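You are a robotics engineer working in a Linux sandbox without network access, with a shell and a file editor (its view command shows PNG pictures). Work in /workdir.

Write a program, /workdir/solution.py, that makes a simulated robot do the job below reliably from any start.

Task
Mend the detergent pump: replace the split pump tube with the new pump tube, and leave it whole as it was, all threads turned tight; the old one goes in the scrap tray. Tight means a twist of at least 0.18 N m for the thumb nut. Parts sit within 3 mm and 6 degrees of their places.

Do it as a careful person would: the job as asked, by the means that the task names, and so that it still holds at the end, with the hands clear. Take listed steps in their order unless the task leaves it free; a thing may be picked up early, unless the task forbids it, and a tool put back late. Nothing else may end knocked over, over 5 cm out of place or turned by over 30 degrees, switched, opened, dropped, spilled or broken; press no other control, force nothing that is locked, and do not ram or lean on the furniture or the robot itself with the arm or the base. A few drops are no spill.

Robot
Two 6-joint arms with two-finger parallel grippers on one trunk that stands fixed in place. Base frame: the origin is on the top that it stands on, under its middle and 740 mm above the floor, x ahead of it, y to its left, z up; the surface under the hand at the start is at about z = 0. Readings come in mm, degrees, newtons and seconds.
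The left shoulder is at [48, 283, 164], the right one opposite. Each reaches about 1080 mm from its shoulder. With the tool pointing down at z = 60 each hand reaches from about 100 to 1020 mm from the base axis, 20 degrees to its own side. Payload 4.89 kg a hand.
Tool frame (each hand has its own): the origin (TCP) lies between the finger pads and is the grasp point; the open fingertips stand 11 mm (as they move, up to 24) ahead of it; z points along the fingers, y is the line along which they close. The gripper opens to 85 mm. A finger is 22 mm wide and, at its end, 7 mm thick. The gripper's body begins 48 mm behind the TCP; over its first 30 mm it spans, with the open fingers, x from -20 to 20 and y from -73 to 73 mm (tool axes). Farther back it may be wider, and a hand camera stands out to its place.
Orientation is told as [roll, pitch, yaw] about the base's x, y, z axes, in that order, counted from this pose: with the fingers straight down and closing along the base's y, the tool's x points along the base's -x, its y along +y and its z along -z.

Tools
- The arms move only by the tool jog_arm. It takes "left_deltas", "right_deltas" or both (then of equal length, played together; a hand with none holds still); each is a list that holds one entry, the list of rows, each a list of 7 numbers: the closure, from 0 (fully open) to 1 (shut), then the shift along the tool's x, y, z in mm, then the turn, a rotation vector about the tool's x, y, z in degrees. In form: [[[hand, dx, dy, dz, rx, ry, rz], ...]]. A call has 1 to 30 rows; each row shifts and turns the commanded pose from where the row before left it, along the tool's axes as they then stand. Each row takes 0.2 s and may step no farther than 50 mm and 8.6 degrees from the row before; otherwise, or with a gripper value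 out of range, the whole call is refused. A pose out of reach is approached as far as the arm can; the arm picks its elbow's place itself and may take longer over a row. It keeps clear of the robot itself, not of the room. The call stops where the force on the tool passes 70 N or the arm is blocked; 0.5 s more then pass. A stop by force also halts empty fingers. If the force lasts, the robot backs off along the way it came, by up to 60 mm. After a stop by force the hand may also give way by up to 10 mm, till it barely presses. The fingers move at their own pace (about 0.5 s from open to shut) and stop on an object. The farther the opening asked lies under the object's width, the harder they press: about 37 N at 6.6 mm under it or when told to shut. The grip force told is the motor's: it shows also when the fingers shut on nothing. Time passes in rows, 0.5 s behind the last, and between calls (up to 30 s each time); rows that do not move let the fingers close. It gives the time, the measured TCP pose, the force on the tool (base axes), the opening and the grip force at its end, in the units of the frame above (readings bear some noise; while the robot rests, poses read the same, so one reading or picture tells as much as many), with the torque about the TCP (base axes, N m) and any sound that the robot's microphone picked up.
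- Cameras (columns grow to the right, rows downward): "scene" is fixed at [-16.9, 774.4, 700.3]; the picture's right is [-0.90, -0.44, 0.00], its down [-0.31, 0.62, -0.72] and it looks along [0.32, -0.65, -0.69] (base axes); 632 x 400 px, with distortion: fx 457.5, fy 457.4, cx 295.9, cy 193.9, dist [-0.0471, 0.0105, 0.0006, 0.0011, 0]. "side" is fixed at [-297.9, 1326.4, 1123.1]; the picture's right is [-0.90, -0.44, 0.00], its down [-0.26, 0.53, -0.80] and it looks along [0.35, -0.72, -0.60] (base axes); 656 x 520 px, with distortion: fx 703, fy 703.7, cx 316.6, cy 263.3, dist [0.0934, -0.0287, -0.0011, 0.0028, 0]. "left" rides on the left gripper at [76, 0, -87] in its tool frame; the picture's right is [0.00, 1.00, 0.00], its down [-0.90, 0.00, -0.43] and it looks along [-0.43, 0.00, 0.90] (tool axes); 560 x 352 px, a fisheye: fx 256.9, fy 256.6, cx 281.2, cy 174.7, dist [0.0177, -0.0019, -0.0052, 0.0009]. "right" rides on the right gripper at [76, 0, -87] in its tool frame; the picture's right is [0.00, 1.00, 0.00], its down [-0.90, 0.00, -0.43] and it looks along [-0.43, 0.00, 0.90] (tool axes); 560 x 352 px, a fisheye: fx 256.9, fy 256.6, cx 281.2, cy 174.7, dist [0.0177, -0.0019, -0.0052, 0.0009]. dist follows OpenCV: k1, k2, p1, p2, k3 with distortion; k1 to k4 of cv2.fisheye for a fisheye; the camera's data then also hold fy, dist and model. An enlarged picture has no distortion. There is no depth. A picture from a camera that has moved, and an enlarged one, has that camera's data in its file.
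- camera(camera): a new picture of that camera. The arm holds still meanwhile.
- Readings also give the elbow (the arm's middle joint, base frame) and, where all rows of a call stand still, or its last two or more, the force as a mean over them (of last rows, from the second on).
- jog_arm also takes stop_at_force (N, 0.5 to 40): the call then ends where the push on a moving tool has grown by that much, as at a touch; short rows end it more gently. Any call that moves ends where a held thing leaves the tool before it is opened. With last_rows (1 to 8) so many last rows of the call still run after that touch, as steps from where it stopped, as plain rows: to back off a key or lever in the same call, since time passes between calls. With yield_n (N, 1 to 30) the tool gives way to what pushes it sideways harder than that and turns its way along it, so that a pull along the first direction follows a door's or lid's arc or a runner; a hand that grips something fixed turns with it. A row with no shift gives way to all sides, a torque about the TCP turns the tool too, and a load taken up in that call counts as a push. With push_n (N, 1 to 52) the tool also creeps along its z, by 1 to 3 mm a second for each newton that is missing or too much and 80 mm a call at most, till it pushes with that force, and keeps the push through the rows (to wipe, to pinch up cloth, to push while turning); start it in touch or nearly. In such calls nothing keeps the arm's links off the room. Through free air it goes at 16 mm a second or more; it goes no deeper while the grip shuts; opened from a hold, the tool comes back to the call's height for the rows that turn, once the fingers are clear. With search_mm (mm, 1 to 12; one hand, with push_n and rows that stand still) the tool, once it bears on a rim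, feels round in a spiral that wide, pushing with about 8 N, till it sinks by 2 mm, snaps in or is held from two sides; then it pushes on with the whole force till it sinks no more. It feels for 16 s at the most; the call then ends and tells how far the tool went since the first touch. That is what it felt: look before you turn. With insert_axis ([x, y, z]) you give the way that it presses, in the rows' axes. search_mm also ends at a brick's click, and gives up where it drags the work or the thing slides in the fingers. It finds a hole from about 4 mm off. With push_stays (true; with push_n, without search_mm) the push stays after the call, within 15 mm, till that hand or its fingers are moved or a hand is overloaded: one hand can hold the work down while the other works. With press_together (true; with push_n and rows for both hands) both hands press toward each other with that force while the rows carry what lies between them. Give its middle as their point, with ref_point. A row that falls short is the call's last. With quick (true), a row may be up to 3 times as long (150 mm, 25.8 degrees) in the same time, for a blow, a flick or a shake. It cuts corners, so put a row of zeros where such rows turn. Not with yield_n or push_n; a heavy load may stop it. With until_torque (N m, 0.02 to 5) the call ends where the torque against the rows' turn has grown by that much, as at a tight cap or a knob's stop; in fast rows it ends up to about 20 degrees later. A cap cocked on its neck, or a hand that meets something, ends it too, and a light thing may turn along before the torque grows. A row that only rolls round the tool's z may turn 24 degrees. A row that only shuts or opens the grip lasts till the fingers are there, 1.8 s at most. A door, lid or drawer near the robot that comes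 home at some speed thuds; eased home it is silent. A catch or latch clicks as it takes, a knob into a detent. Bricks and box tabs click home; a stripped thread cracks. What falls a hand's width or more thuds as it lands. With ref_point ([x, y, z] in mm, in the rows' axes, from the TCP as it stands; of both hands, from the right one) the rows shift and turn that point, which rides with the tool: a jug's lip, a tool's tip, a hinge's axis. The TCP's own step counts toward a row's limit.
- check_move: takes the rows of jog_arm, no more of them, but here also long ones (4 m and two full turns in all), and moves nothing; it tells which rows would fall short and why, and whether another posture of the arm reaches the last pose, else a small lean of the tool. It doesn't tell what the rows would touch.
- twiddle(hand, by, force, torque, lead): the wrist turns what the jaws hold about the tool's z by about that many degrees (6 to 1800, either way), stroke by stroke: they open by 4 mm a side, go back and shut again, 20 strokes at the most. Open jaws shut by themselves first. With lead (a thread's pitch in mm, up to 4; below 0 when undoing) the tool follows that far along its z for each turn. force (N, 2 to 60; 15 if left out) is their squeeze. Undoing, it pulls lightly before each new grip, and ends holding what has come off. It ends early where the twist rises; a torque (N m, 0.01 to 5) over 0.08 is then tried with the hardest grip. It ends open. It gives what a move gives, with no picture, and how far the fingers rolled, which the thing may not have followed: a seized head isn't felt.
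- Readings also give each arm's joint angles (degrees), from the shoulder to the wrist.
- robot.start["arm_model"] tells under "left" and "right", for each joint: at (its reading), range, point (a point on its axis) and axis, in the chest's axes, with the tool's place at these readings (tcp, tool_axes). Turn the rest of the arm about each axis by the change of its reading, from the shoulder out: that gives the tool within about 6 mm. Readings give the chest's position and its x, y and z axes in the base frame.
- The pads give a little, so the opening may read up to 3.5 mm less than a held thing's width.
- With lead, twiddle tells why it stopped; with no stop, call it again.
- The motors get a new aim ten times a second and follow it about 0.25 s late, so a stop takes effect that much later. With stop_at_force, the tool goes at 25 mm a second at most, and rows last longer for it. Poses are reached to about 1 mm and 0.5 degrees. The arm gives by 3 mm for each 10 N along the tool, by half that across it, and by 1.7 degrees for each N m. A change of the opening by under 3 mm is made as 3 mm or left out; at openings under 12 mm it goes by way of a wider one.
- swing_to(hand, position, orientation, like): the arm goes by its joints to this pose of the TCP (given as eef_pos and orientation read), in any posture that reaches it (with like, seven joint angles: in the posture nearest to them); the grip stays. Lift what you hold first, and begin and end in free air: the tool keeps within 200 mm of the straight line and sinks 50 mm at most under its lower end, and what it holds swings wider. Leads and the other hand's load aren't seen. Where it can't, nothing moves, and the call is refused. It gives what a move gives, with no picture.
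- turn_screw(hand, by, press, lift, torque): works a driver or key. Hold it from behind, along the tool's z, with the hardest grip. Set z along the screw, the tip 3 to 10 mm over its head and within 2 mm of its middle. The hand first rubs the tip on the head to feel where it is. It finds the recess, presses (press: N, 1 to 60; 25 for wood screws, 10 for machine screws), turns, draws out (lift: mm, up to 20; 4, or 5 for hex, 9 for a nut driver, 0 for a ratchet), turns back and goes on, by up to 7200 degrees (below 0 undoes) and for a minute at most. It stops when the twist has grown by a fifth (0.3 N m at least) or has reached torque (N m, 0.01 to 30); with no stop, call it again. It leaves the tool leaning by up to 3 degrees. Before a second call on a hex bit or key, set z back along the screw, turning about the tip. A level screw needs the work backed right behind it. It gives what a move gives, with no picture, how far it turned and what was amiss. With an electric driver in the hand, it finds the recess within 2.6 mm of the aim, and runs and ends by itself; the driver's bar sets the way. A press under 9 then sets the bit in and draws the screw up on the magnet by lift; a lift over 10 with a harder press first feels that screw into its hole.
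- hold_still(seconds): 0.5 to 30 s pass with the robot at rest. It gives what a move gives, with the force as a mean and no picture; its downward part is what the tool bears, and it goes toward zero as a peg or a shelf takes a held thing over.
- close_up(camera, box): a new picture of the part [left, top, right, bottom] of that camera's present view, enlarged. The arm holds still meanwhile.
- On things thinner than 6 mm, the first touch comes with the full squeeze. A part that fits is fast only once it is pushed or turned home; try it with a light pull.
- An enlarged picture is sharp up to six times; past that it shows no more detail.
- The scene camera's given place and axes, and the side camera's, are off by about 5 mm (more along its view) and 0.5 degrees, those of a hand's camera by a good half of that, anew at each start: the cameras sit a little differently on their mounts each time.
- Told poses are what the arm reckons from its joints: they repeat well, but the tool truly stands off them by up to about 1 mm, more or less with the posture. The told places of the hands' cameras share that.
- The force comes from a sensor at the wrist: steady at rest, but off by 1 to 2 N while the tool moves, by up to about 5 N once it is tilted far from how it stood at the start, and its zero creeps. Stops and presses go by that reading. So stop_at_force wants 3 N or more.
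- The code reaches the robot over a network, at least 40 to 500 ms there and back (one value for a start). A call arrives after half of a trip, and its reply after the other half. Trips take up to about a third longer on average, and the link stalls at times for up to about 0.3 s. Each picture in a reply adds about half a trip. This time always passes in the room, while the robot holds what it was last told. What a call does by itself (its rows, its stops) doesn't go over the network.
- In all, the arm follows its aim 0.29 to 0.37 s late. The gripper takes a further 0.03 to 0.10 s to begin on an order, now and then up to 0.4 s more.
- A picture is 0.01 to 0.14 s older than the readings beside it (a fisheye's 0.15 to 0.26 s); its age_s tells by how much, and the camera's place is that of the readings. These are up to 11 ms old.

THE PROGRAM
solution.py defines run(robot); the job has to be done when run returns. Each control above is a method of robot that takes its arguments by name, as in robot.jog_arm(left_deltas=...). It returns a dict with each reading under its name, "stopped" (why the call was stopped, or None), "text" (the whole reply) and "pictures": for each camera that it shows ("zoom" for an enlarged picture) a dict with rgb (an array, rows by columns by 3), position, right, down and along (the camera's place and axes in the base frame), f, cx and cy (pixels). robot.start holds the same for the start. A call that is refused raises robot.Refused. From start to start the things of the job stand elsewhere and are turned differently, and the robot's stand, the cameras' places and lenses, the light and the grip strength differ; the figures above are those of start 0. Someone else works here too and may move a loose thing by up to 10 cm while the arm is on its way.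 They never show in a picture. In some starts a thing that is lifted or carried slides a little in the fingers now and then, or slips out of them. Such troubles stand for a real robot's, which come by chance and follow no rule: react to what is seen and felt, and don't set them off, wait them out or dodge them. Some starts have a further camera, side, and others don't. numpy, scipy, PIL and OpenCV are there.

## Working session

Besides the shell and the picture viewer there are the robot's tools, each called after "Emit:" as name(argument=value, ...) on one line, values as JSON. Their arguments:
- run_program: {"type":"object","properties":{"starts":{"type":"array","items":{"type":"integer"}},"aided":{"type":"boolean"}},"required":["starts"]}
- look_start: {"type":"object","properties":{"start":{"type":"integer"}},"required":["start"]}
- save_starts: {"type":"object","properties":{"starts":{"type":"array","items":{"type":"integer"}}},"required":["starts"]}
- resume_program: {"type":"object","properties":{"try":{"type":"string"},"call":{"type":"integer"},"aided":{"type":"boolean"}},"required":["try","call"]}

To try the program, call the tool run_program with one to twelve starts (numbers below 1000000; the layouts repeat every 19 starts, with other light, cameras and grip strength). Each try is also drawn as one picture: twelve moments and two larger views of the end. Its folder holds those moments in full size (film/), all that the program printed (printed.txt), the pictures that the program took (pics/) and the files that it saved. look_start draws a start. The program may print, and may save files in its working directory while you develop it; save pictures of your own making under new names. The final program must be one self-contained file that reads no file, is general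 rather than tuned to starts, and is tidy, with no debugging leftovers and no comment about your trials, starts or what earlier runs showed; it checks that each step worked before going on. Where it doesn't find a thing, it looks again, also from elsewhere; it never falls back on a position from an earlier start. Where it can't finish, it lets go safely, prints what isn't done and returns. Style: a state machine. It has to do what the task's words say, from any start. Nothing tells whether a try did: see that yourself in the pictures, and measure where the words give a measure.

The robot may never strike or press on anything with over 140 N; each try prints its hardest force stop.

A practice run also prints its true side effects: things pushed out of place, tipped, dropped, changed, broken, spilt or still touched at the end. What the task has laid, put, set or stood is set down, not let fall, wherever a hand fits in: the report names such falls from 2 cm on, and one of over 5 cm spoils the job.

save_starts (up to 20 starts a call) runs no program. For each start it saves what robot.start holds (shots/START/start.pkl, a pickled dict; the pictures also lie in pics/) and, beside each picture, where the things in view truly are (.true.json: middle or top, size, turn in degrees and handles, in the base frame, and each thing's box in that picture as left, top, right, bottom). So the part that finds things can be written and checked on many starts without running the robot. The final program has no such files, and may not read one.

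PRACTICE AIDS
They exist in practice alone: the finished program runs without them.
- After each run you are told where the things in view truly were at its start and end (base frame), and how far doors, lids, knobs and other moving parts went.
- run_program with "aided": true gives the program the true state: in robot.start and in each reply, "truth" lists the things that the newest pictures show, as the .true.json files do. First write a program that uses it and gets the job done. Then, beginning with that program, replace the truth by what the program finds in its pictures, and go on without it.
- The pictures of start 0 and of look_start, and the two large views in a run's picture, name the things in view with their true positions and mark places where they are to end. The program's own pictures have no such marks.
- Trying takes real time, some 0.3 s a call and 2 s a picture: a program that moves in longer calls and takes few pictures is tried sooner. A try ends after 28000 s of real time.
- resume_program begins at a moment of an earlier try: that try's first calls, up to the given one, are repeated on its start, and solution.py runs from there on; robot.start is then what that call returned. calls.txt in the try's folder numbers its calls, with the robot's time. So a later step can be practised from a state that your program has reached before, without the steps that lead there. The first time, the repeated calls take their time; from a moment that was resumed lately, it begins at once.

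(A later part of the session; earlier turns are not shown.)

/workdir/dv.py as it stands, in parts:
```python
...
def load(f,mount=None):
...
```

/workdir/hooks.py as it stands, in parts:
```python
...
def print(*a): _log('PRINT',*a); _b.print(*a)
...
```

```bash
cd /workdir && sed -n 1,420p src/f_job.py
```

```text
# ----------------------------------------------------------------------- job

TRAVEL_HEIGHT, CARRY_HEIGHT, SURVEY_HEIGHT = 155, 180, 320
FARTHEST = 435
BENCH, TRAY, SEAT = "on the bench", "in the scrap tray", "on the pump"
THREAD_LENGTH, THREAD_PITCH = 6.0, 1.0
TIGHT = 0.25

# Expected errors of a pose along and about its own axes (mm, degrees).
STANDING = (8, 8, 0.01, 0.01, 0.01, 8)
ANYHOW = (8, 8, 6, 10, 10, 8)
SEATED = (1.5, 1.5, 2, 2, 2, 4)
HELD = (1, 1, 4, 2, 2, 5)
MOUNT = (3, 3, 6, 0.3, 0.3, 0.3)


class Thing:
    """match is the share of its silhouette that has to be seen for it to count as found."""

    def __init__(self, name, shape, symmetry, match):
        self.name, self.shape, self.symmetry, self.match = name, shape, symmetry, match
        self.rim = np.vstack([prism.points + prism.fillet * prism.normals for prism in shape])
        self.middle = (self.rim.min(axis=0) + self.rim.max(axis=0)) / 2
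        self.radius = np.linalg.norm(self.rim - self.middle, axis=1).max()
        self.height = max(prism.top for prism in shape)
        self.pose, self.place = None, BENCH

    def bounds(self, pose, margin):
        rim = self.rim + margin * unit(self.rim - self.middle)
        return apply(pose, np.vstack([rim, rim + self.height * UP]))


class Part(Thing):
    """seat is its pose on the pump, entry how far above that it first meets the pump, and
    grasps are (hand pose, width between the fingers, dislike). Its place is None where it lies anyhow."""

    def __init__(self, name, shape, symmetry, match, seat, entry, grasps, place=SEAT):
        super().__init__(name, shape, symmetry, match)
        self.seat, self.entry, self.grasps, self.place = seat, entry, grasps, place
        self.threaded = shape is NUT_SHAPE


def tube(name, place):
    grasps = [(at(0, -56, 44, yaw), width, dislike)
              for yaw, width, dislike in ((0, 12, 0), (180, 12, 0), (90, 24, 150), (270, 24, 150))]
    return Part(name, TUBE_SHAPE, 360, 0.45, at(z=56), 33, grasps, place)


def nut(name, x):
    grasps = [(at(0, 0, 26.5, yaw), 26.3, 0) for yaw in range(0, 360, 30)]
    return Part(name, NUT_SHAPE, 1, 0.65, at(x, 0, 94), 11, grasps)


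class Job:
    """A state machine: each state is a method that gives the next one, or None at the end."""

    def __init__(self, robot):
        self.robot = robot
        self.hand, self.idle_hand = Hand(robot, "left"), Hand(robot, "right")
        self.pump = Thing("pump", PUMP_SHAPE, 360, 0.55)
        self.tray = Thing("scrap tray", TRAY_SHAPE, 180, 0.6)
        self.old_tube, self.new_tube = tube("split tube", SEAT), tube("new tube", None)
        rotor = Part("rotor", ROTOR_SHAPE, 90, 0.55, at(z=58), 19,
                     [(at(0, 0, 41.5, yaw), 18, 0) for yaw in range(0, 360, 45)])
        cover = Part("cover", COVER_SHAPE, 180, 0.55, at(z=89), 16,
                     [(at(0, 0, 30.5, yaw), 20, 0 if yaw % 180 == 90 else 200) for yaw in range(0, 360, 45)])
        nuts = [nut("first thumb nut", 52), nut("second thumb nut", -52)]
        self.parts = [self.old_tube, self.new_tube, rotor, cover, *nuts]
        self.steps = [*((part, BENCH) for part in (*nuts, cover, rotor)), (self.old_tube, TRAY),
                      *((part, SEAT) for part in (self.new_tube, rotor, cover, *nuts))]
        self.part, self.destination = self.steps[0]
        self.in_hand = None
        self.bare = np.zeros(BENCH_CELLS.shape[:2], bool)
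        self.retry, self.mishaps = self.get_bearings, 0

    def run(self):
        state = self.prepare
        while state:
            try:
                state = state()
            except (Mishap, self.robot.Refused) as mishap:
                print(f"Trouble in {state.__name__} ({self.part.name}): {mishap}")
                self.mishaps += 1
                state = None if state == self.withdraw else self.recover if self.mishaps < 6 else self.withdraw
        for part, destination in self.steps:
            print(f"Not done: putting the {part.name} {destination}.")

    # States

    def prepare(self):
        """Swings the right forearm up out of the way and raises the left hand."""
        idle = self.idle_hand
        elbow, axis = idle.joints[3], np.array(idle.model["axis"][3])
        idle.move(frame(elbow, turn(-45 * axis)) @ at(*-elbow) @ idle.pose)
        x, y, z = self.hand.pose[:3, 3]
        self.hand.move(at(x - 30, y, max(z, SURVEY_HEIGHT + 20)), at(400, y, SURVEY_HEIGHT + 10))
        return self.get_bearings

    def get_bearings(self):
        """Finds the pump, the tray, the new tube and the bare bench; each new attempt looks from elsewhere."""
        x = 400 - 20 * self.mishaps
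        views = self.survey([(x, y - 15 * self.mishaps) for y in (400, 140, -120)])
        for thing in (self.pump, self.tray, self.new_tube):
            found = self.candidates(thing, views, (300, 100, 0), (220, 560))
            if not found:
                raise Mishap(f"the {thing.name} is not to be seen")
            self.note(thing, found[0][1])
        self.map_bench(views)
        return self.calibrate

    def calibrate(self):
        """Measures how the camera sits on the hand, from views all round the pump."""
        pump, hand, views = self.pump, self.hand, []
        for yaw, z in ((0, 200), (-120, 200), (-120, 145), (0, 145), (120, 145), (120, 200)):
            x, y, _ = apply(pump.pose, pump.middle)
            hand.move(at(x, y, z, hand.heading(pump.pose) + yaw) @ at(15))
            views.append(hand.look_closely(pump.bounds(pump.pose, 10)))
            hand.mount[:] = np.eye(4)
            self.note(pump, fit(pump.shape, pump.pose, views, STANDING, self.solids(pump), FAR, MOUNT)[0])
            if fit(pump.shape, pump.pose, views[-1:], FIXED, self.solids(pump), NEAR)[1] < pump.match:
                hand.mount[:] = np.eye(4)
                raise Mishap("the pump is not where it seemed to be")
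        self.retry, self.mishaps = self.find, 0
        return self.find

    def find(self):
        self.hand.closure = 0.0
        self.locate(self.pump if self.part.place == SEAT else self.part)
        return self.take

    def take(self):
        part, hand = self.part, self.hand
        grasp, width = self.choose_grasp()
        hand.closure = 1 - (width + 16) / FULL_OPENING
        self.travel(at(z=40) @ part.pose @ grasp)
        self.confirm(self.pump if part.place == SEAT else part)
        goal = part.pose @ grasp
        if hand.feel(at(z=24) @ goal, goal, force=6, step=4) > 5:
            raise Mishap("the fingers met something")
        hand.grip(0)
        if abs(hand.opening - width) > 3.5:
            raise Mishap("it is not between the fingers")
        self.in_hand = at(y=-(inv(hand.pose) @ goal)[1, 3]) @ inv(hand.pose) @ part.pose
        on_stud = part.threaded and apart(part.pose, self.pump.pose @ part.seat) < 3
        return self.unscrew if on_stud else self.lift

    def unscrew(self):
        for _ in range(7):
            if "come off" in self.hand.twiddle(by=-1800, lead=-THREAD_PITCH, force=20, torque=0.6):
                self.hand.grip(0)
                return self.lift
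        self.release()
        raise Mishap("it does not come off its stud")

    def lift(self):
        part, hand = self.part, self.hand
        start, part.place = hand.pose, None
        if hand.feel(at(z=part.entry + 5) @ start, force=9, step=5) < -4:
            self.check_hold()
            hand.feel(start)
            self.release()
            raise Mishap("it does not come free")
        return self.carry

    def carry(self):
        self.rise()
        self.measure_hold()
        if self.destination == BENCH or tilt_of(self.in_hand) > 15:
            return self.set_aside
        return self.discard if self.destination == TRAY else self.insert

    def set_aside(self):
        self.set_down(self.choose_spot(), BENCH)
        return self.advance if self.destination == BENCH else self.find

    def discard(self):
        self.locate(self.tray)
        spots = [self.tray.pose @ at(z=4, yaw=yaw) @ at(*-self.part.middle) for yaw in (0, 180)]
        spot = min(spots, key=lambda spot: abs(self.hand.roll(spot @ inv(self.in_hand))))
        self.travel(at(z=45) @ spot @ inv(self.in_hand))
        self.set_down(spot, TRAY)
        return self.check_tray

    def check_tray(self):
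        self.hand.closure = 0.0
        if not self.lies_in_tray(self.part):
            raise Mishap("it is not in the tray")
        return self.advance

    def insert(self):
        part, hand = self.part, self.hand
        self.locate(self.pump)
        self.measure_hold()
        seat = self.pump.pose @ part.seat
        if part.threaded:
            seat = at(*seat[:3, 3], hand.heading(seat) + yaw_of(self.in_hand))
        goal = seat @ inv(self.in_hand)
        self.travel(at(z=part.entry + 18) @ goal)
        self.push_home(at(z=THREAD_LENGTH * part.threaded) @ goal)
        self.release()
        part.place = SEAT
        return self.tighten if part.threaded else self.check_seat

    def tighten(self):
        part, hand = self.part, self.hand
        self.locate(self.pump)
        home = at(*part.pose[:3, 3], hand.heading(part.pose)) @ at(z=27.5)
        self.travel(at(z=30) @ home)
        left = THREAD_LENGTH
        for _ in range(6):
            if hand.feel(at(*home[:2, 3], home[2, 3] + left, yaw_of(hand.pose)), step=4) > 4:
                break
            if hand.twiddle(by=1800, lead=THREAD_PITCH, force=20, torque=TIGHT + 0.05) and hand.holds_twist(TIGHT):
                self.rise()
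                return self.check_seat
            left = max(0, left - 2.5)
        part.place = None
        raise Mishap("it does not turn tight")

    def check_seat(self):
        self.hand.closure = 0.0
        if not self.is_seated(self.part, self.locate(self.pump)):
            self.part.place = None
            raise Mishap("it does not sit in its place")
        return self.advance

    def advance(self):
        self.steps.pop(0)
        self.mishaps = 0
        if self.steps:
            self.part, self.destination = self.steps[0]
        return self.find if self.steps else self.withdraw

    def recover(self):
        """Backs away, then goes on with what is still held or begins the step again."""
        hand = self.hand
        if self.in_hand is not None and not hand.holding:
            self.part.pose, self.part.place, self.in_hand = hand.pose @ self.in_hand, None, None
        if self.in_hand is None:
            hand.grip(hand.opening + 8)
        hand.feel(at(z=35) @ hand.pose, force=12, step=5)
        self.rise()
        if self.in_hand is None:
            return self.retry
        return self.carry if self.mishaps % 2 else self.set_aside

    def withdraw(self):
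        """Sets down whatever is still held and takes the hand clear."""
        hand = self.hand
        self.rise()
        if self.in_hand is not None and hand.holding:
            self.set_down(self.choose_spot(), BENCH)
        hand.closure = 0.0
        hand.move(at(z=SURVEY_HEIGHT - hand.pose[2, 3]) @ hand.pose)
        return None

    # Seeing

    def things(self, but=None):
        if self.in_hand is not None:
            self.part.pose = self.hand.pose @ self.in_hand
        return [thing for thing in (self.pump, self.tray, *self.parts) if thing.pose is not None and thing is not but]

    def solids(self, but=None):
        return [(thing.shape, thing.pose) for thing in self.things(but) if thing is not self.tray]

    def note(self, thing, pose):
        thing.pose = pose
        if thing is self.pump:
            for part in self.parts:
                if part.place == SEAT:
                    part.pose = pose @ part.seat

    def survey(self, places):
        views = []
        for x, y in places:
            self.travel(at(x, y, SURVEY_HEIGHT, pitch=22))
            views.append(self.hand.look())
        return views

    def map_bench(self, views):
        for view in views:
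            shown, bare = bare_bench(view, self.solids())
            self.bare[shown] = bare[shown]

    def candidates(self, thing, views, centre, span):
        """Poses at which the views agree on seeing the thing, as (match, pose)."""
        twins = [other.pose for other in self.things(thing) if other.shape is thing.shape]
        freedom = ANYHOW if isinstance(thing, Part) else STANDING
        found = []
        for guess in search(thing.shape, views, centre, span, thing.symmetry):
            pose, match = fit(thing.shape, guess, views, freedom, self.solids(thing), ROUGH)
            if match > thing.match - 0.2 and all(apart(pose, twin) > 18 for twin in twins):
                found.append((match, pose))
        return found

    def viewpoint(self, thing, pose, aside):
        """A pose above the thing; near the arm's column the hand has to lean in from outside."""
        x, y, z = apply(pose, thing.middle + thing.height * UP)
        lowest = TRAVEL_HEIGHT if self.in_hand is None else CARRY_HEIGHT
        above = at(x, y, max(z + 45 + 0.7 * thing.radius, lowest))
        if self.hand.reach(above) < 250:
            x, y, _ = above[:3, 3] - self.hand.joints[0]
            return above @ at(yaw=math.degrees(math.atan2(y, x))) @ at(45, aside, pitch=22)
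        return above @ at(yaw=self.hand.heading(above) + aside) @ at(0.3 * thing.radius)

    def inspect(self, thing, guess, freedom):
        """Goes to look at the thing where it is thought to be; gives the views if it is there."""
        views = []
        for aside in (0,) if freedom is STANDING else (-35, 35):
            self.travel(self.viewpoint(thing, guess, aside))
            views.append(self.hand.look_closely(thing.bounds(guess, 12)))
        pose, match = fit(thing.shape, guess, views, freedom, self.solids(thing), FAR)
        if match < thing.match:
            return None
        self.note(thing, pose)
        return views

    def locate(self, thing):
        """Measures where the thing is, searching round its last place if it has gone from there."""
        if thing.pose[2, 3] < 20 or thing.place:
            views = self.inspect(thing, thing.pose, STANDING if thing.place else ANYHOW)
            if views:
                return views
        x, y, _ = apply(thing.pose, thing.middle)
        movable = isinstance(thing, Part)
        if movable:
            thing.place = None
        for shift in (40, -30):
            views = self.survey([(np.clip(x + shift, 260, 400), y + aside) for aside in (90, 0, -90)])
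            found = [candidate for z in ((0, 56, 75, 94) if movable else (0,))
                     for candidate in self.candidates(thing, views, (x, y, z), (160, 160))]
            for _, guess in sorted(found, key=lambda candidate: -candidate[0])[:2]:
                twist = yaw_of(thing.pose) - yaw_of(guess)
                guess = guess @ at(yaw=twist - wrap(twist, thing.symmetry))
                close_views = guess[0, 3] < FARTHEST + 60 and self.inspect(thing, guess, ANYHOW if movable else STANDING)
                if close_views:
                    self.map_bench(views)
                    return close_views
        raise Mishap(f"the {thing.name} is not to be seen")

    def confirm(self, thing):
        """A last look from where the hand is."""
        view = self.hand.look_closely(thing.bounds(thing.pose, 8))
        pose, match = fit(thing.shape, thing.pose, [view], STANDING, self.solids(thing), NEAR)
        if match < thing.match - 0.1:
            raise Mishap(f"the {thing.name} has moved")
        self.note(thing, pose)

    def check_hold(self):
        if not self.hand.holding:
            raise Mishap("it slipped out of the fingers")

    def measure_hold(self):
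        part, hand = self.part, self.hand
        self.check_hold()
        guess = hand.pose @ self.in_hand
        view = hand.look_closely(part.bounds(guess, 10))
        pose, match = fit(part.shape, guess, [view], HELD, (), FAR)
        if match > part.match - 0.1:
            self.in_hand = inv(hand.pose) @ pose

    def is_seated(self, part, views):
        pose, match = fit(part.shape, part.pose, views, SEATED, self.solids(part), NEAR)
        error = inv(part.pose) @ pose
        return (match > part.match - 0.1 and np.linalg.norm(error[:3, 3]) < 3
                and tilt_of(error) < 3 and abs(yaw_of(error)) < 5)

    def lies_in_tray(self, part):
        self.locate(self.tray)
        self.locate(part)
        x, y, z = apply(inv(self.tray.pose), part.bounds(part.pose, 0)).T
        return TRAY_SHAPE[0].plan(x, y).max() < 0

    # Moving

    def route(self, goal):
        """Up, across and down."""
        start = self.hand.pose
        if apart(start, goal) < 3 and abs(wrap(yaw_of(start) - yaw_of(goal))) < 5:
            return [goal]
        height = TRAVEL_HEIGHT if self.in_hand is None else CARRY_HEIGHT
        return [at(z=height - pose[2, 3]) @ pose for pose in (start, goal) if pose[2, 3] < height - 5] + [goal]

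    def travel(self, goal):
        self.hand.move(*self.route(goal))

    def rise(self):
        height = TRAVEL_HEIGHT if self.in_hand is None else CARRY_HEIGHT
        self.hand.move(at(z=max(0, height - self.hand.pose[2, 3])) @ self.hand.pose)

    def clearance(self, goal, opening):
        """How near the hand comes to other things on its way down to the goal."""
        points = apply(goal, hand_points(opening))
        gaps = []
        for thing in self.things(but=self.part):
            x, y, z = apply(inv(thing.pose), points).T
            gaps += [np.maximum(prism.plan(x, y), z - prism.top).min() for prism in thing.shape]
        return min(gaps)

    def choose_grasp(self):
        """The hand's pose on the part, and the width there. It leans only where it cannot reach upright."""
        part, hand = self.part, self.hand
        options = []
        for upright, width, dislike in part.grasps:
            for lean in (0, 33):
                grasp = upright @ at(z=-15, pitch=lean) @ at(z=15)
                goal = part.pose @ grasp
                rolls = [abs(hand.roll(goal))]
                if self.destination == SEAT and not part.threaded and not lean:
                    rolls.append(abs(hand.roll(self.pump.pose @ part.seat @ grasp)))
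                crowding = max(0, 6 - self.clearance(goal, width + 16))
                if max(rolls) < 160 and hand.reach(goal) > 255:
                    options.append((max(rolls) + (500 if lean else dislike) + 100 * crowding, grasp, width))
        for _, grasp, width in sorted(options, key=lambda option: option[0]):
            if hand.can_reach(*self.route(at(z=-5) @ part.pose @ grasp)):
                return grasp, width
        raise Mishap("no grasp is in reach")

    def choose_spot(self):
```

```bash
cd /workdir && sed -n 421,900p src/f_job.py; cat hooks.py build.py lg.sh ed.py dv.py
```

```text
        """A pose for the held part on bare bench near the pump."""
        part, hand = self.part, self.hand
        cells, free = BENCH_CELLS[..., :2], np.uint8(self.bare)
        for thing in self.things(but=part):
            outline = (thing.bounds(thing.pose, 30 if thing is self.pump else 0)[:, :2] - cells[0, 0]) / CELL
            cv2.fillConvexPoly(free, cv2.convexHull(np.int32(outline[:, ::-1])), 0)
        need = max(part.radius + 3, 42)
        room = cv2.distanceTransform(free, cv2.DIST_L2, 5) * CELL - need
        reach = np.linalg.norm(cells - hand.joints[0, :2], axis=2)
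        cost = np.linalg.norm(cells - self.pump.pose[:2, 3], axis=2) - 4 * np.minimum(room, 10) + 300 * (reach > 720)
        cost[(room < 0) | (reach < 290 + np.linalg.norm(part.middle))] = np.inf
        cost[(cells[..., 0] < 75 + need) | (cells[..., 0] > FARTHEST - part.radius)] = np.inf
        while np.isfinite(cost.min()):
            x, y = cells[np.unravel_index(cost.argmin(), cost.shape)]
            goals = [at(x, y, 0, yaw) @ at(*-part.middle) @ inv(self.in_hand) for yaw in range(0, 360, 15)]
            goal = min(goals, key=lambda goal: abs(hand.roll(goal)) + 20 * max(0, 20 - self.clearance(goal, 45)))
            if self.clearance(goal, 45) > 8 and hand.can_reach(*self.route(at(z=-8) @ goal)):
                return goal @ self.in_hand
            cost[np.linalg.norm(cells - (x, y), axis=2) < 30] = np.inf
        raise Mishap("there is no room on the bench")

    def set_down(self, spot, place):
        part, goal = self.part, spot @ inv(self.in_hand)
        self.travel(at(z=45) @ goal)
        short = self.hand.feel(at(z=-8) @ goal, force=4, step=3)
        self.check_hold()
        if short > 22:
            raise Mishap("something lies under it")
        self.release()
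        part.pose, part.place = at(*part.pose[:2, 3], spot[2, 3], yaw_of(part.pose)), place

    def push_home(self, goal):
        """Lowers the held part into its seat, giving way where a chamfer pushes it aside."""
        hand = self.hand
        unloaded = np.array(hand.read("wrist_force"))
        depth = goal[2, 3] - 4
        hand.feel(at(z=-4) @ goal, step=2.5)
        for attempt in range(4):
            self.check_hold()
            if attempt == 3:
                hand.jog(hand.rest(5), push_n=8, search_mm=3)
            x, y, _ = 0.2 * (hand.read("wrist_force") - unloaded)
            if hand.feel(at(x, y) @ hand.pose, at(x, y, depth - hand.pose[2, 3]) @ hand.pose, force=9) < 6.5:
                return
        raise Mishap("it does not go home")

    def release(self):
        hand = self.hand
        self.part.pose, self.in_hand = hand.pose @ self.in_hand, None
        hand.grip(hand.opening + 14)
        self.rise()


def run(robot):
    Job(robot).run()


# ---- development hooks
import pickle as _pk, builtins as _b, time as _t
_S={'n':0,'truth':None,'job':None}
np.set_printoptions(precision=1,suppress=True,linewidth=200)
def _log(*a):
    with open('log.txt','a') as f: _b.print(*a,file=f)
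def print(*a): _log('PRINT',*a); _b.print(*a)
def _sp(P): return None if P is None else np.r_[P[:3,3],yaw_of(P),lean_of(P)[:2]]
_NAMES={id(PUMP_SHAPE):'pump body',id(TUBE_SHAPE):'tube',id(ROTOR_SHAPE):'pump rotor',id(COVER_SHAPE):'pump cover',id(NUT_SHAPE):'thumb nut',id(TRAY_SHAPE):'scrap tray'}
def _tp(t):
    dy={'pump body':15,'new pump tube':23.5,'split pump tube':23.5}.get(t['name'],0)
    return at(*t['centre'],t['yaw'])@at(0,dy,-t['size'][2]/2)
class _Spy:
    def __init__(s,r): s._r=r; s.start=r.start; s.Refused=r.Refused
    def __getattr__(s,name):
        def call(**kw):
            _S['n']+=1
            r=getattr(s._r,name)(**kw)
            if r.get('truth'): _S['truth']=r['truth']
            o={k:v for k,v in kw.items() if 'deltas' not in k}
            if 'left_eef_pos' in r:
                x={k:v for k,v in r.items() if not k.startswith(('head','left_','right_','chest','text','pictures','time','stopped','truth','left joints','right joints'))}
                _log('  #%d'%_S['n'],name,o or '','t',r['time'],r['left_eef_pos'],r['left_orientation'],'F',r['left_wrist_force'],'M',r['left_moment'],'w',r['left_grip_width'],r['left_grip_force'],'J6',r['left_joint angles'][6],'STOP '+r['stopped'] if r['stopped'] else '',x or '')
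            elif name=='check_move':
                if 'short' in r['text']: _log('  #%d'%_S['n'],r['text'][:150])
            else:
                j=_S['job']; p=dict(list(r['pictures'].values())[0])
                if name=='close_up' and 'truth' in s.start:
                    _S['n']+=1; _S['truth']=s._r.check_move(left_deltas=[[[j.hand.closure,0,0,0,0,0,0]]]).get('truth')
                p.update(hand=j.hand.pose,w=j.hand.opening,truth=_S['truth'],mount=j.hand.mount.copy(),in_hand=j.in_hand,poses={t.name:t.pose for t in j.things()},part=j.steps[0][0].name if j.steps else None)
                p['rgb']=cv2.imencode('.png',p['rgb'])[1]
                list(r['pictures'].values())[0]['n']=_S['n']
                _pk.dump(p,open('p%03d.pkl'%_S['n'],'wb')); _log('  #%d'%_S['n'],name,o)
            return r
        return call
_fit=fit
def fit(shape,pose,views,freedom,*a,**k):
    P,q=_fit(shape,pose,views,freedom,*a,**k)
    nm=_NAMES.get(id(shape),'?'); ts=[t for t in _S['truth'] or [] if nm in t['name']]; e=''
    if ts:
        t=min(ts,key=lambda t:np.linalg.norm((_tp(t)-P)[:3,3])); e='ERR %s tilt %s'%(np.r_[(P-_tp(t))[:3,3],wrap(yaw_of(P)-t['yaw'])],t['tilt'])
    kind=[n for n,v in globals().items() if v is freedom]
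    _log(' FIT',nm,kind[0] if kind else '',[v.picture.get('n') for v in views],'q %.2f'%q,_sp(P),'moved',_sp(inv(pose)@P),e)
    return P,q
def _wrap(name):
    f=getattr(Job,name)
    def g(self):
        _log('STATE',name,self.steps[0][0].name if self.steps else '','real %.0f'%(_t.time()-_S['t0'])); return f(self)
    g.__name__=name; setattr(Job,name,g)
for _n in STATES: _wrap(_n)
def run(robot):
    _S['t0']=_t.time(); _S['job']=Job(_Spy(robot))
    try: _S['job'].run()
    except Exception:
        import traceback; _log(traceback.format_exc()); raise
    _log('END mount',_S['job'].hand.mount[:3,3])
import glob,sys,re
s=''.join(open(f).read() for f in sorted(glob.glob('/workdir/src/[a-y]_*.py')))
if 'final' not in sys.argv:
    st=re.findall(r'    def (\w+)\(self\):',s[s.index('# States'):s.index('# Seeing')])
    s+=open('/workdir/hooks.py').read().replace('STATES',repr(st))
    for f in sys.argv[1:]: s+='\n'+open(f).read()
compile(s,'s','exec'); open('/workdir/solution.py','w').write(s); print(len(s.splitlines()),'lines')
sed -e 's/  */ /g' -e "s/'head pan, tilt': \[[^]]*\],\? \?//" -e 's/{}//' -e 's/jog_arm //' -e "s/'stop_at_force': /saf/" -e 's/stopped in row \([0-9]*\) (left hand)/r\1/' -e 's/, /,/g' -e 's/; the commanded pose.*//' 
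def sub(f,*pairs):
    f='/workdir/'+f; s=open(f).read()
    for a,b in zip(pairs[::2],pairs[1::2]):
        assert s.count(a)==1,(s.count(a),a)
        s=s.replace(a,b)
    open(f,'w').write(s)
import pickle,glob,numpy as np,cv2,re,os,time
src=''.join(open(f).read() for f in sorted(glob.glob('/workdir/src/[a-y]_*.py')))
exec(compile(src,'src','exec'))
from mont import mont
np.set_printoptions(precision=2,suppress=True,linewidth=170)
FL=np.diag([-1.,1,-1,1])
def load(f,mount=None):
    p=pickle.load(open(f,'rb'))
    if p['rgb'].ndim<3: p['rgb']=cv2.imdecode(p['rgb'],1)
    if mount is None: mount=p.get('mount')
    if 'hand' in p: H=p['hand']
    elif 'tool' in p: H=p['tool']@FL
    else:
        C=frame(p['position'],np.column_stack([p[k] for k in ('right','down','along')]))
        H=C@inv(frame((76,0,-87),np.array([[0,1,0],[-.902,0,-.431],[-.431,0,.902]]).T))@FL
    return View(p,H,p.get('w',85),np.eye(4) if mount is None else mount)
def tp(truth,name,k=0):
    t=[x for x in truth if x['name']==name][k]
    dy={'pump body':15,'new pump tube':23.5,'split pump tube':23.5}.get(name,0)
    return at(*t['centre'],t['yaw'])@at(0,dy,-t['size'][2]/2)
def sp(P): return np.r_[P[:3,3],yaw_of(P),lean_of(P)[:2]]
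def draw(view,items,s=2,reach=1.5,crop=True,gamma=.75):
    im=cv2.resize(np.ascontiguousarray(view.picture['rgb'][:,:,::-1]),None,fx=s,fy=s,interpolation=cv2.INTER_CUBIC)
    im=(255*(im/255.)**gamma).astype(np.uint8); A=[]
    for i,(shape,pose) in enumerate(items):
        if all(p.colour is None for p in shape): continue
        P,N,C=view.outline(shape,pose,items[:i]+items[i+1:])
        if not len(P): continue
        d,c=view.edges(P,N,C,reach)
        u,v=view.pixels(P); u2,v2=view.pixels(P+N*d[:,None]*3)
        f=lambda a,b:(int(((a+.5)*s-.5)*16),int(((b+.5)*s-.5)*16))
        for k in range(len(P)):
            col=(0,0,255) if c[k]<.75 else (0,255,0) if abs(d[k])<.5*reach else (0,200,255)
            cv2.circle(im,f(u[k],v[k]),20,col,-1,cv2.LINE_AA,4)
            if c[k]>=.75: cv2.line(im,f(u[k],v[k]),f(u2[k],v2[k]),(255,0,255),1,cv2.LINE_AA,4)
        if i==0: A=np.c_[u,v]*s
    if crop and len(A):
        a=np.maximum(A.min(0)-25,0).astype(int); b=(A.max(0)+25).astype(int); im=im[a[1]:b[1],a[0]:b[0]]
    return im
```

```bash
cd /workdir && ls runs | tail -15; ls runs/011_start2 | head -30; grep -n -B8 -A12 PRINT runs/011_start2/log.txt | sh lg.sh | cut -c1-230 | head -60
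```

```text
010_start0
010_start3
010_start6
011_start0
011_start10
011_start11
011_start12
011_start14
011_start18
011_start2
011_start4
011_start5
011_start6
011_start7
011_start8
calls.txt
film
film.png
log.txt
p004.pkl
p006.pkl
p008.pkl
p011.pkl
p014.pkl
p017.pkl
p020.pkl
p023.pkl
p026.pkl
p029.pkl
p033.pkl
p043.pkl
p051.pkl
p055.pkl
p065.pkl
p073.pkl
p077.pkl
p083.pkl
p091.pkl
p095.pkl
p101.pkl
p109.pkl
p113.pkl
p119.pkl
p122.pkl
p130.pkl
182- #137 t 574.1 [308.6,-274.5,155.4] [-0.2,0.1,-25.9] F [0.1,-0.9,-0.6] M [0.12,0.04,0.0] w 84.9 0.0 J6 33.8 
183- #139 close_up {'camera': 'left','box': [197,45,345,193]}
184- FIT tube ANYHOW [136,139] q 0.30 [ 308.2 -258.6 9. -96.6 15.8 -1.8] moved [-4.9 1.4 1.7 2.7 1.6 5.8] ERR [-51.1 -39.8 6.5 0.4] tilt 1
185- #140 t 577.1 [331.3,-171.0,320.5] [0.2,22.0,-0.1] F [-0.5,-1.6,-1.4] M [0.25,0.01,-0.07] w 84.9 0.1 J6 45.1 
186- #141 camera {'camera': 'left'}
187- #142 t 579.3 [330.8,-260.4,319.9] [0.2,22.1,-0.1] F [-0.3,-1.4,-1.1] M [0.23,0.03,-0.05] w 84.9 0.0 J6 49.7 
188- #143 camera {'camera': 'left'}
189- #144 t 580.8 [330.6,-317.4,319.5] [-0.4,21.6,0.3] F [-0.5,-1.7,-1.0] M [0.25,0.01,-0.05] w 84.9 0.1 J6 52.9 {'left hand out of reach,approached as far as the arm can': 'row 2 (row 2: joint 3 at its end (1 is at the shoulder);
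190:PRINT Trouble in find (new tube): the arm does not reach
191-STATE recover new tube real 1007
192- #145 t 581.9 [330.7,-317.2,319.4] [-0.4,21.7,0.2] F [-0.2,-1.6,-0.7] M [0.25,0.04,-0.05] w 84.9 0.0 J6 52.8 
193- #146 {saf12} t 583.2 [330.3,-316.3,323.6] [-0.5,21.6,0.2] F [-1.1,-1.3,-1.0] M [0.21,-0.08,-0.04] w 84.9 0.1 J6 52.8 {'left hand out of reach,approached as far as the arm can': 'row 2 (row 2: joint 3 at its end (1 is at the s
194:PRINT Trouble in recover (new tube): the arm does not reach
195-STATE recover new tube real 1008
196- #147 t 584.3 [330.3,-316.3,323.6] [-0.4,21.6,0.2] F [-1.0,-1.3,-1.4] M [0.21,-0.05,-0.05] w 84.9 0.0 J6 52.8 
197- #148 {saf12} t 585.6 [329.6,-315.3,327.3] [-0.6,21.6,0.2] F [-0.9,-0.6,-0.5] M [0.12,-0.08,-0.01] w 84.9 0.1 J6 52.9 {'left hand out of reach,approached as far as the arm can': 'row 2 (row 2: joint 3 at its end (1 is at the s
198:PRINT Trouble in recover (new tube): the arm does not reach
199-STATE recover new tube real 1011
200- #149 t 586.6 [329.6,-315.3,327.4] [-0.6,21.6,0.2] F [-0.8,-0.5,-0.6] M [0.1,-0.06,-0.01] w 84.9 0.0 J6 52.9 
201- #150 {saf12} t 587.9 [329.5,-313.8,332.3] [-0.9,21.5,0.2] F [-0.3,-1.0,-1.3] M [0.16,0.04,-0.04] w 84.9 0.1 J6 52.8 {'left hand out of reach,approached as far as the arm can': 'row 2 (row 2: joint 3 at its end (1 is at the sh
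202:PRINT Trouble in recover (new tube): the arm does not reach
203-STATE recover new tube real 1013
204- #151 t 589.0 [329.2,-314.0,332.0] [-0.8,21.5,0.2] F [-0.5,-1.0,-1.1] M [0.16,0.02,-0.04] w 84.9 0.1 J6 52.8 
205- #152 {saf12} t 590.2 [328.6,-312.6,336.1] [-1.0,21.4,0.2] F [-0.7,-0.7,-1.2] M [0.15,-0.03,-0.02] w 84.9 0.0 J6 52.9 {'left hand out of reach,approached as far as the arm can': 'row 2 (row 2: joint 3 at its end (1 is at the s
206:PRINT Trouble in recover (new tube): the arm does not reach
207-STATE recover new tube real 1015
208- #153 t 591.3 [328.5,-312.6,336.0] [-1.0,21.4,0.2] F [-0.9,-1.0,-1.1] M [0.19,-0.05,-0.04] w 84.9 0.1 J6 52.9 
209- #154 {saf12} t 592.6 [328.1,-312.1,340.5] [-1.4,21.2,0.0] F [-0.5,-1.4,-1.2] M [0.21,-0.01,-0.06] w 84.9 0.0 J6 52.8 {'left hand out of reach,approached as far as the arm can': 'row 2 (row 2: joint 3 at its end (1 is at the s
210:PRINT Trouble in recover (new tube): the arm does not reach
211-STATE withdraw new tube real 1017
212- #155 t 594.1 [328.1,-312.2,340.6] [-1.4,21.2,0.0] F [-0.7,-1.3,-1.2] M [0.2,-0.02,-0.05] w 84.9 0.2 J6 52.8 
213- #156 t 595.6 [327.7,-311.8,320.1] [-1.5,21.2,0.0] F [-0.8,-1.6,-0.7] M [0.27,-0.05,-0.06] w 84.9 0.1 J6 52.9 
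214:PRINT Not done: putting the new tube on the pump.
215:PRINT Not done: putting the rotor on the pump.
216:PRINT Not done: putting the cover on the pump.
217:PRINT Not done: putting the first thumb nut on the pump.
218:PRINT Not done: putting the second thumb nut on the pump.
219-END mount [ 0.2 1. -0.2]
```

```bash
cd /workdir && grep -n -B8 -A6 PRINT runs/011_start14/log.txt | sh lg.sh | cut -c1-230 | head -40; grep -n -A14 "STATE set_aside cover" runs/011_start14/log.txt | sh lg.sh | cut -c1-200; python3 -c "
import pickle
s=pickle.load(open('shots/2/start.pkl','rb'))
print(s['arm_model']['left'])
"
```

```text
264-STATE check_seat rotor real 1132
265- #206 t 687.7 [263.9,-31.0,198.9] [0.3,0.0,-49.8] F [0.9,0.6,-0.3] M [-0.09,0.15,0.01] w 85.3 0.1 J6 0.3 
266- #208 close_up {'camera': 'left','box': [168,4,384,220]}
267- FIT pump body STANDING [208] q 0.95 [ 259. -18.1 -0. -122.7 -0. -0. ] moved [-0.3 -0.2 -0. 0. 0. 0. ] ERR [-0.7 -0.2 -0.5 -0.7] tilt 0
268- FIT pump rotor SEATED [208] q 0.77 [ 258.5 -18.3 58.2 -122.8 0. -0.2] moved [ 0.4 -0.3 0.2 -0.1 0.2 0.2] ERR [-0.5 0.7 -0.3 0.2] tilt 0
269-STATE advance rotor real 1137
270-STATE find cover real 1137
271- #209 t 690.6 [204.0,-211.8,156.5] [0.0,0.0,-64.8] F [0.7,0.6,0.3] M [-0.08,0.15,-0.01] w 85.3 0.1 J6 0.4 {'left hand out of reach,approached as far as the arm can': 'row 6 (row 6: the arm would meet the other arm; short by 8.
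272:PRINT Trouble in find (cover): the arm does not reach
273-STATE recover cover real 1139
274- #210 t 691.8 [204.4,-211.4,156.7] [-0.1,-0.1,-64.8] F [0.7,0.6,0.4] M [-0.08,0.14,-0.01] w 85.3 0.1 J6 0.4 
275- #211 {saf12} t 694.1 [204.2,-211.3,191.3] [-0.1,-0.1,-64.8] F [0.8,0.4,-0.3] M [-0.07,0.13,0.0] w 85.3 0.1 J6 0.4 
276- #212 t 695.7 [204.2,-211.4,191.3] [-0.1,-0.1,-64.8] F [1.0,0.4,-0.2] M [-0.05,0.15,0.01] w 85.3 0.0 J6 0.4 
277-STATE find cover real 1144
278- #213 t 697.0 [203.3,-215.7,171.5] [-0.1,0.1,-65.3] F [0.7,0.1,0.4] M [-0.02,0.14,0.02] w 85.3 0.0 J6 0.1 {'left hand out of reach,approached as far as the arm can': 'row 2 (row 2: the arm would meet the other arm; short by 16
279:PRINT Trouble in find (cover): the arm does not reach
280-STATE recover cover real 1145
281- #214 t 698.2 [203.3,-215.6,171.6] [-0.1,0.1,-65.3] F [0.8,0.2,0.2] M [-0.02,0.15,0.01] w 85.3 0.0 J6 0.1 
282- #215 {saf12} t 700.6 [203.9,-215.1,205.9] [-0.1,0.1,-65.3] F [0.9,0.1,-0.3] M [0.01,0.13,0.0] w 85.3 0.1 J6 0.0 
283- #216 t 702.1 [203.9,-215.2,205.8] [-0.1,0.1,-65.3] F [1.1,0.1,-0.5] M [0.0,0.17,0.01] w 85.3 0.1 J6 0.0 
284-STATE find cover real 1149
285- #217 t 703.4 [203.3,-217.5,182.2] [-0.1,0.1,-65.8] F [0.8,0.2,0.3] M [-0.03,0.14,0.02] w 85.3 0.0 J6 -0.3 {'left hand out of reach,approached as far as the arm can': 'row 2 (row 2: the arm would meet the other arm; short by 2
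286:PRINT Trouble in find (cover): the arm does not reach
287-STATE recover cover real 1151
288- #218 t 704.6 [203.4,-217.4,182.2] [-0.1,0.1,-65.8] F [1.0,0.1,0.4] M [-0.02,0.17,0.0] w 85.3 0.0 J6 -0.3 
289- #219 {saf12} t 706.9 [203.1,-217.6,216.8] [-0.1,0.1,-65.8] F [1.0,0.1,-0.3] M [0.01,0.18,0.01] w 85.3 0.0 J6 -0.3 
290- #220 t 708.4 [203.1,-217.7,216.8] [-0.1,0.1,-65.8] F [0.9,0.4,-0.3] M [-0.05,0.15,0.01] w 85.3 0.1 J6 -0.3 
291-STATE find cover real 1155
292- #221 t 709.8 [202.7,-217.8,184.6] [-0.1,0.1,-65.8] F [1.1,0.2,0.4] M [-0.03,0.19,0.03] w 85.3 0.0 J6 -0.2 {'left hand out of reach,approached as far as the arm can': 'row 2 (row 2: the arm would meet the other arm; short by 3
293:PRINT Trouble in find (cover): the arm does not reach
294-STATE recover cover real 1156
295- #222 t 711.0 [202.7,-217.8,184.7] [-0.1,0.1,-65.8] F [0.8,0.1,0.3] M [-0.01,0.16,0.03] w 85.3 0.0 J6 -0.2 
296- #223 {saf12} t 713.3 [202.3,-217.8,220.0] [-0.1,0.0,-65.8] F [0.7,0.3,-0.3] M [-0.06,0.11,0.01] w 85.3 0.0 J6 -0.2 
297- #224 t 714.9 [202.3,-217.8,219.9] [-0.1,0.1,-65.8] F [0.6,0.5,-0.2] M [-0.07,0.09,0.02] w 85.3 0.2 J6 -0.2 
298-STATE find cover real 1161
299- #225 t 716.2 [202.7,-218.4,186.3] [-0.1,0.1,-65.3] F [1.1,0.5,0.4] M [-0.06,0.18,0.02] w 85.3 0.0 J6 0.3 {'left hand out of reach,approached as far as the arm can': 'row 2 (row 2: the arm would meet the other arm; short by 31
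300:PRINT Trouble in find (cover): the arm does not reach
301-STATE recover cover real 1162
302- #226 t 717.4 [202.7,-218.4,186.4] [-0.1,0.1,-65.3] F [0.7,0.3,0.7] M [-0.03,0.13,0.01] w 85.3 0.0 J6 0.3 
303- #227 {saf12} t 719.8 [202.3,-218.2,220.9] [-0.1,0.0,-65.3] F [0.9,0.1,-0.3] M [-0.02,0.14,0.0] w 85.3 0.0 J6 0.3 
119:STATE set_aside cover real 871
120- #85 left hand would fall short: row 3,4 (row 3: the arm would meet the other arm; short by 58.0 mm and 0.0 degrees; another posture of the arm reaches th
121- #87 t 503.2 [192.8,-198.0,76.1] [-0.3,-0.1,-59.7] F [0.3,0.3,-0.6] M [-0.04,0.07,0.04] w 20.0 39.7 J6 5.8 
122- #88 {saf4} t 507.5 [192.9,-197.7,30.7] [-0.2,-0.1,-59.7] F [0.5,0.5,0.8] M [-0.05,0.03,0.02] w 20.0 39.9 J6 5.8 STOP r17: the force on the tool changed by as much as was asked
123- #89 t 508.8 [192.9,-197.7,30.7] [-0.2,-0.1,-59.7] F [0.7,0.5,0.3] M [-0.08,0.13,0.01] w 33.5 0.1 J6 5.8 
124- #90 t 510.9 [192.7,-198.0,155.3] [-0.1,0.1,-59.7] F [0.4,0.5,-0.5] M [-0.05,0.06,-0.01] w 33.5 0.1 J6 5.9 
125-STATE advance cover real 885
126-STATE find rotor real 885
127- #91 t 513.6 [264.0,-31.2,198.8] [0.0,-0.1,-49.9] F [0.0,0.2,-0.4] M [0.0,0.03,0.02] w 85.3 0.0 J6 0.1 
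128- #93 close_up {'camera': 'left','box': [169,3,385,220]}
129- FIT pump body STANDING [93] q 0.96 [ 259.3 -18.1 -0. -122.7 -0. -0. ] moved [-0.1 0.2 -0. -0. 0. 0. ] ERR [-0.4 -0.2 -0.5 -0.7] tilt 0
130-STATE take rotor real 890
131- #95 t 516.9 [260.0,-18.5,139.1] [0.0,0.1,-33.0] F [0.3,0.6,0.0] M [-0.09,0.04,0.02] w 34.0 0.0 J6 16.4 
132- #97 close_up {'camera': 'left','box': [156,18,410,272]}
133- FIT pump body STANDING [97] q 0.92 [ 258.9 -18. -0. -122.7 -0. -0. ] moved [ 0.1 -0.4 0. 0. -0. 0. ] ERR [-0.8 -0. -0.5 -0.7] tilt 0
{'at': [-0.24, -9.59, 0.0, 95.79, 86.45, 90.0, -0.16], 'range': [[-170.0, 170.0], [-95.0, 112.0], [0.0, 0.0], [2.0, 164.0], [-66.0, 273.0], [-170.0, 170.0], [-175.0, 175.0]], 'point': [[60.0, 420.0, 0.0], [60.6, 282.0, 0.0], [60.6, 282.0, 0.0], [-10.7, 412.7, 419.1], [380.4, 414.3, 445.1], [380.9, 287.3, 445.1], [481.4, 287.7, 345.5]], 'axis': [[0.0, 0.0, -1.0], [-0.0042, 1.0, 0.0], [0.0, 0.0, 0.0], [-0.0042, 1.0, 0.0], [0.0042, -1.0, 0.0], [1.0, 0.0042, 0.0043], [-0.0043, 0.0, 1.0]], 'slides': [False, False, False, False, False, False, False], 'tcp': [482.0, 287.7, 203.5], 'tool_axes': [[-1.0, -0.0014, -0.0043], [-0.0014, 1.0, 0.0], [0.0043, 0.0, -1.0]]}
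```

```bash
cd /workdir && head -30 runs/011_start2/log.txt | sh lg.sh | cut -c1-200; sed -n 160,184p runs/011_start2/log.txt | sh lg.sh | cut -c1-200
```

```text
STATE prepare first thumb nut real 0
 #1 t 3.6 [482.1,287.9,367.3] [0.0,-0.2,0.1] F [0.2,-0.3,-0.3] M [0.04,0.02,0.0] w 85.1 0.1 J6 -0.2 
 #2 t 5.5 [399.3,287.7,329.9] [0.0,-0.2,0.1] F [-0.1,-0.3,0.3] M [0.06,0.02,0.0] w 85.1 0.1 J6 -0.2 
STATE get_bearings first thumb nut real 5
 #3 t 7.6 [400.3,400.5,320.4] [0.1,22.2,0.2] F [-0.7,-1.9,-1.1] M [0.3,-0.03,-0.07] w 85.1 0.0 J6 -14.2 
 #4 camera {'camera': 'left'}
 #5 t 10.7 [399.1,139.4,320.3] [0.1,21.9,0.0] F [-1.0,-1.1,-0.9] M [0.19,-0.07,-0.05] w 85.1 0.0 J6 16.8 
 #6 camera {'camera': 'left'}
 #7 t 13.9 [398.8,-119.8,320.0] [0.0,21.9,-0.1] F [-1.3,-0.8,-0.8] M [0.15,-0.1,-0.02] w 85.1 0.1 J6 38.1 
 #8 camera {'camera': 'left'}
 FIT pump body STANDING [4,6,8] q 0.69 [342.6 59.9 -0. -96.1 -0. -0. ] moved [ 0.1 0.1 -0. -0.1 0. -0. ] ERR [-0.3 -1.6 -0.5 -0.1] tilt 0
 FIT pump body STANDING [4,6,8] q 0.54 [312.8 63. -0. 83.9 -0. 0. ] moved [ 0.5 -0.3 -0. -0.1 -0. 0. ] ERR [-30.1 1.5 -0.5 179.9] tilt 0
 FIT pump body STANDING [4,6,8] q 0.54 [312.8 62.7 -0. 84. -0. -0. ] moved [14.9 3.7 -0. -0. -0. 0. ] ERR [-30.1 1.3 -0.5 180. ] tilt 0
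 FIT pump body STANDING [4,6,8] q 0.22 [322.1 32.8 0. 173.4 -0. -0. ] moved [ 3.2 -2.5 0. -0.6 0. 0. ] ERR [-20.8 -28.6 -0.5 -90.6] tilt 0
 FIT scrap tray STANDING [4,6,8] q 0.77 [ 343.4 -216.7 -0. 82.9 -0. 0. ] moved [ 3.2 1.9 -0. -1.1 0. 0. ] ERR [ 0.4 0.3 -0. 179.9] tilt 0
 FIT scrap tray STANDING [4,6,8] q 0.26 [ 367.8 -219.7 -0. 83.1 -0. -0. ] moved [ 0. 2.2 -0. -0.9 -0. 0. ] ERR [ 24.8 -2.7 -0. -179.9] tilt 0
 FIT scrap tray STANDING [4,6,8] q 0.37 [ 335.3 -215.6 -0. 82.6 -0. 0. ] moved [ 3.8 -17.5 -0. -1.4 0. 0. ] ERR [ -7.7 1.4 -0. 179.6] tilt 0
 FIT scrap tray STANDING [4,6,8] q 0.34 [ 358.9 -242. -0. 172.8 -0. 0. ] moved [-1.6 1.9 -0. -1.2 0. -0. ] ERR [ 15.9 -25. -0. -90.2] tilt 0
 FIT tube ANYHOW [4,6,8] q 0.40 [ 306. -262.9 6.5 -99. 10.3 0.6] moved [ 0.2 1.1 6.5 3. -2.8 10. ] ERR [ -37.3 -323.4 -50. -3. ] tilt 1
 FIT tube ANYHOW [4,6,8] q 0.72 [316.6 414.9 3.3 -5. -1.3 0.2] moved [ 1.6 -0.1 3.3 -5. -1.3 0.2] ERR [-0.4 0.5 -3.2 -0. ] tilt 1
 FIT tube ANYHOW [4,6,8] q 0.00 [303.3 64. 1.4 -5.8 11.3 0.8] moved [-4.2 6.5 1.4 -5.8 11.3 0.8] ERR [-40.1 3.5 -55.1 90.2] tilt 1
 FIT tube ANYHOW [4,6,8] q 0.33 [ 408. -219.7 7.3 171.5 -8. -1.2] moved [-3.9 4. 7.3 3.5 7.6 2.9] ERR [ 64.6 -280.2 -49.2 -92.5] tilt 1
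STATE calibrate first thumb nut real 23
 #9 t 19.7 [339.6,52.9,199.9] [-0.1,0.0,-34.8] F [0.4,-0.7,0.1] M [0.1,0.07,0.01] w 85.1 0.1 J6 1.0 
 #11 close_up {'camera': 'left','box': [162,11,390,239]}
 FIT pump body STANDING [11] q 0.86 [342.1 61.5 -0. -96.1 -0. -0. ] moved [-1.5 -0.7 -0. 0. 0. -0. ] ERR [-0.8 0. -0.5 -0.1] tilt 0
 FIT pump body FIXED [11] q 0.88 [342.1 61.5 -0. -96.1 -0. -0. ] moved [ 0. -0. -0. 0. 0. -0.] ERR [-0.8 0. -0.5 -0.1] tilt 0
 #12 t 24.7 [314.2,56.8,200.2] [0.0,0.0,-154.9] F [0.4,0.0,0.0] M [0.02,0.07,0.0] w 85.1 0.2 J6 -117.5 
 #14 close_up {'camera': 'left','box': [169,10,397,238]}
 FIT pump body STANDING [11,14] q 0.82 [342.9 61.1 -0. -96.1 -0. -0. ] moved [ 0.2 0.9 -0. 0. 0. -0. ] ERR [ 0. -0.3 -0.5 -0.1] tilt 0
 #119 close_up {'camera': 'left','box': [241,94,462,315]}
 FIT tube HELD [119] q 0.96 [340.6 63.1 136.2 -95.1 -0.7 -0.3] moved [-0.4 -0.2 0. 0.5 0.5 -0.7] ERR [ 0.2 0.2 -0.3 -0.1] tilt 1
STATE discard split tube real 958
 #120 t 550.6 [361.9,-245.2,180.1] [0.2,-0.4,-55.2] F [0.0,1.1,0.2] M [-0.14,0.03,0.01] w 12.0 42.1 J6 -0.1 
 #122 close_up {'camera': 'left','box': [152,0,406,253]}
 FIT scrap tray STANDING [122] q 1.00 [ 343.6 -217.1 -0. 83.1 0. 0. ] moved [-0.4 -0.2 -0. 0.1 0. -0. ] ERR [ 0.6 -0.1 -0. -179.9] tilt 0
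 #123 t 554.2 [303.4,-212.7,93.4] [-0.9,0.9,-97.1] F [0.3,-0.3,-0.4] M [0.04,0.06,0.01] w 12.0 42.0 J6 -39.6 
 #124 t 555.6 [303.4,-212.7,93.5] [-0.9,0.9,-97.1] F [0.2,-0.1,0.0] M [0.01,0.05,0.01] w 12.0 41.7 J6 -39.6 
 #125 {saf4} t 559.8 [304.4,-212.8,49.6] [-0.6,0.5,-97.1] F [0.1,-0.7,0.8] M [0.03,0.02,0.01] w 12.0 41.6 J6 -39.7 STOP r17: the force on the tool changed by as much as was asked
 #126 t 561.0 [304.4,-212.8,49.5] [-0.6,0.5,-97.1] F [0.2,-0.4,0.0] M [0.06,0.05,0.01] w 25.5 0.1 J6 -39.7 
 #127 t 563.1 [304.4,-212.4,154.9] [-0.6,0.5,-97.1] F [-0.1,-0.6,-0.6] M [0.08,0.01,0.0] w 25.5 0.1 J6 -39.7 
STATE check_tray split tube real 979
 #128 t 565.5 [363.8,-245.7,156.1] [-0.1,-0.1,-54.9] F [-0.2,-0.1,-0.3] M [0.02,0.02,0.01] w 84.9 0.0 J6 0.0 
 #130 close_up {'camera': 'left','box': [141,0,416,275]}
 FIT scrap tray STANDING [130] q 1.00 [ 343.1 -217. -0. 83.1 0. 0. ] moved [ 0. 0.5 -0. 0.1 0. -0. ] ERR [ 0.1 -0. -0. -179.9] tilt 0
 #131 t 567.6 [355.3,-232.3,154.5] [-0.1,-0.1,-54.9] F [0.4,-0.3,-0.8] M [0.06,0.07,0.02] w 84.9 0.0 J6 -0.1 
 #133 close_up {'camera': 'left','box': [192,39,346,192]}
 FIT tube STANDING [133] q 0.74 [ 359.7 -218.8 4. -97.2 0. 0. ] moved [-0.4 0.1 -0. -0.3 -0. 0. ] ERR [ 0.4 0.1 1.5 -0.2] tilt 1
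STATE advance split tube real 987
STATE find new tube real 987
 #134 t 570.5 [289.2,-285.5,155.2] [0.1,0.1,-95.5] F [0.7,0.4,-0.5] M [-0.06,0.14,0.02] w 84.9 0.0 J6 -33.9 
 #136 close_up {'camera': 'left','box': [206,47,352,193]}
 #137 t 574.1 [308.6,-274.5,155.4] [-0.2,0.1,-25.9] F [0.1,-0.9,-0.6] M [0.12,0.04,0.0] w 84.9 0.0 J6 33.8 
 #139 close_up {'camera': 'left','box': [197,45,345,193]}
 FIT tube ANYHOW [136,139] q 0.30 [ 308.2 -258.6 9. -96.6 15.8 -1.8] moved [-4.9 1.4 1.7 2.7 1.6 5.8] ERR [-51.1 -39.8 6.5 0.4] tilt 1
```

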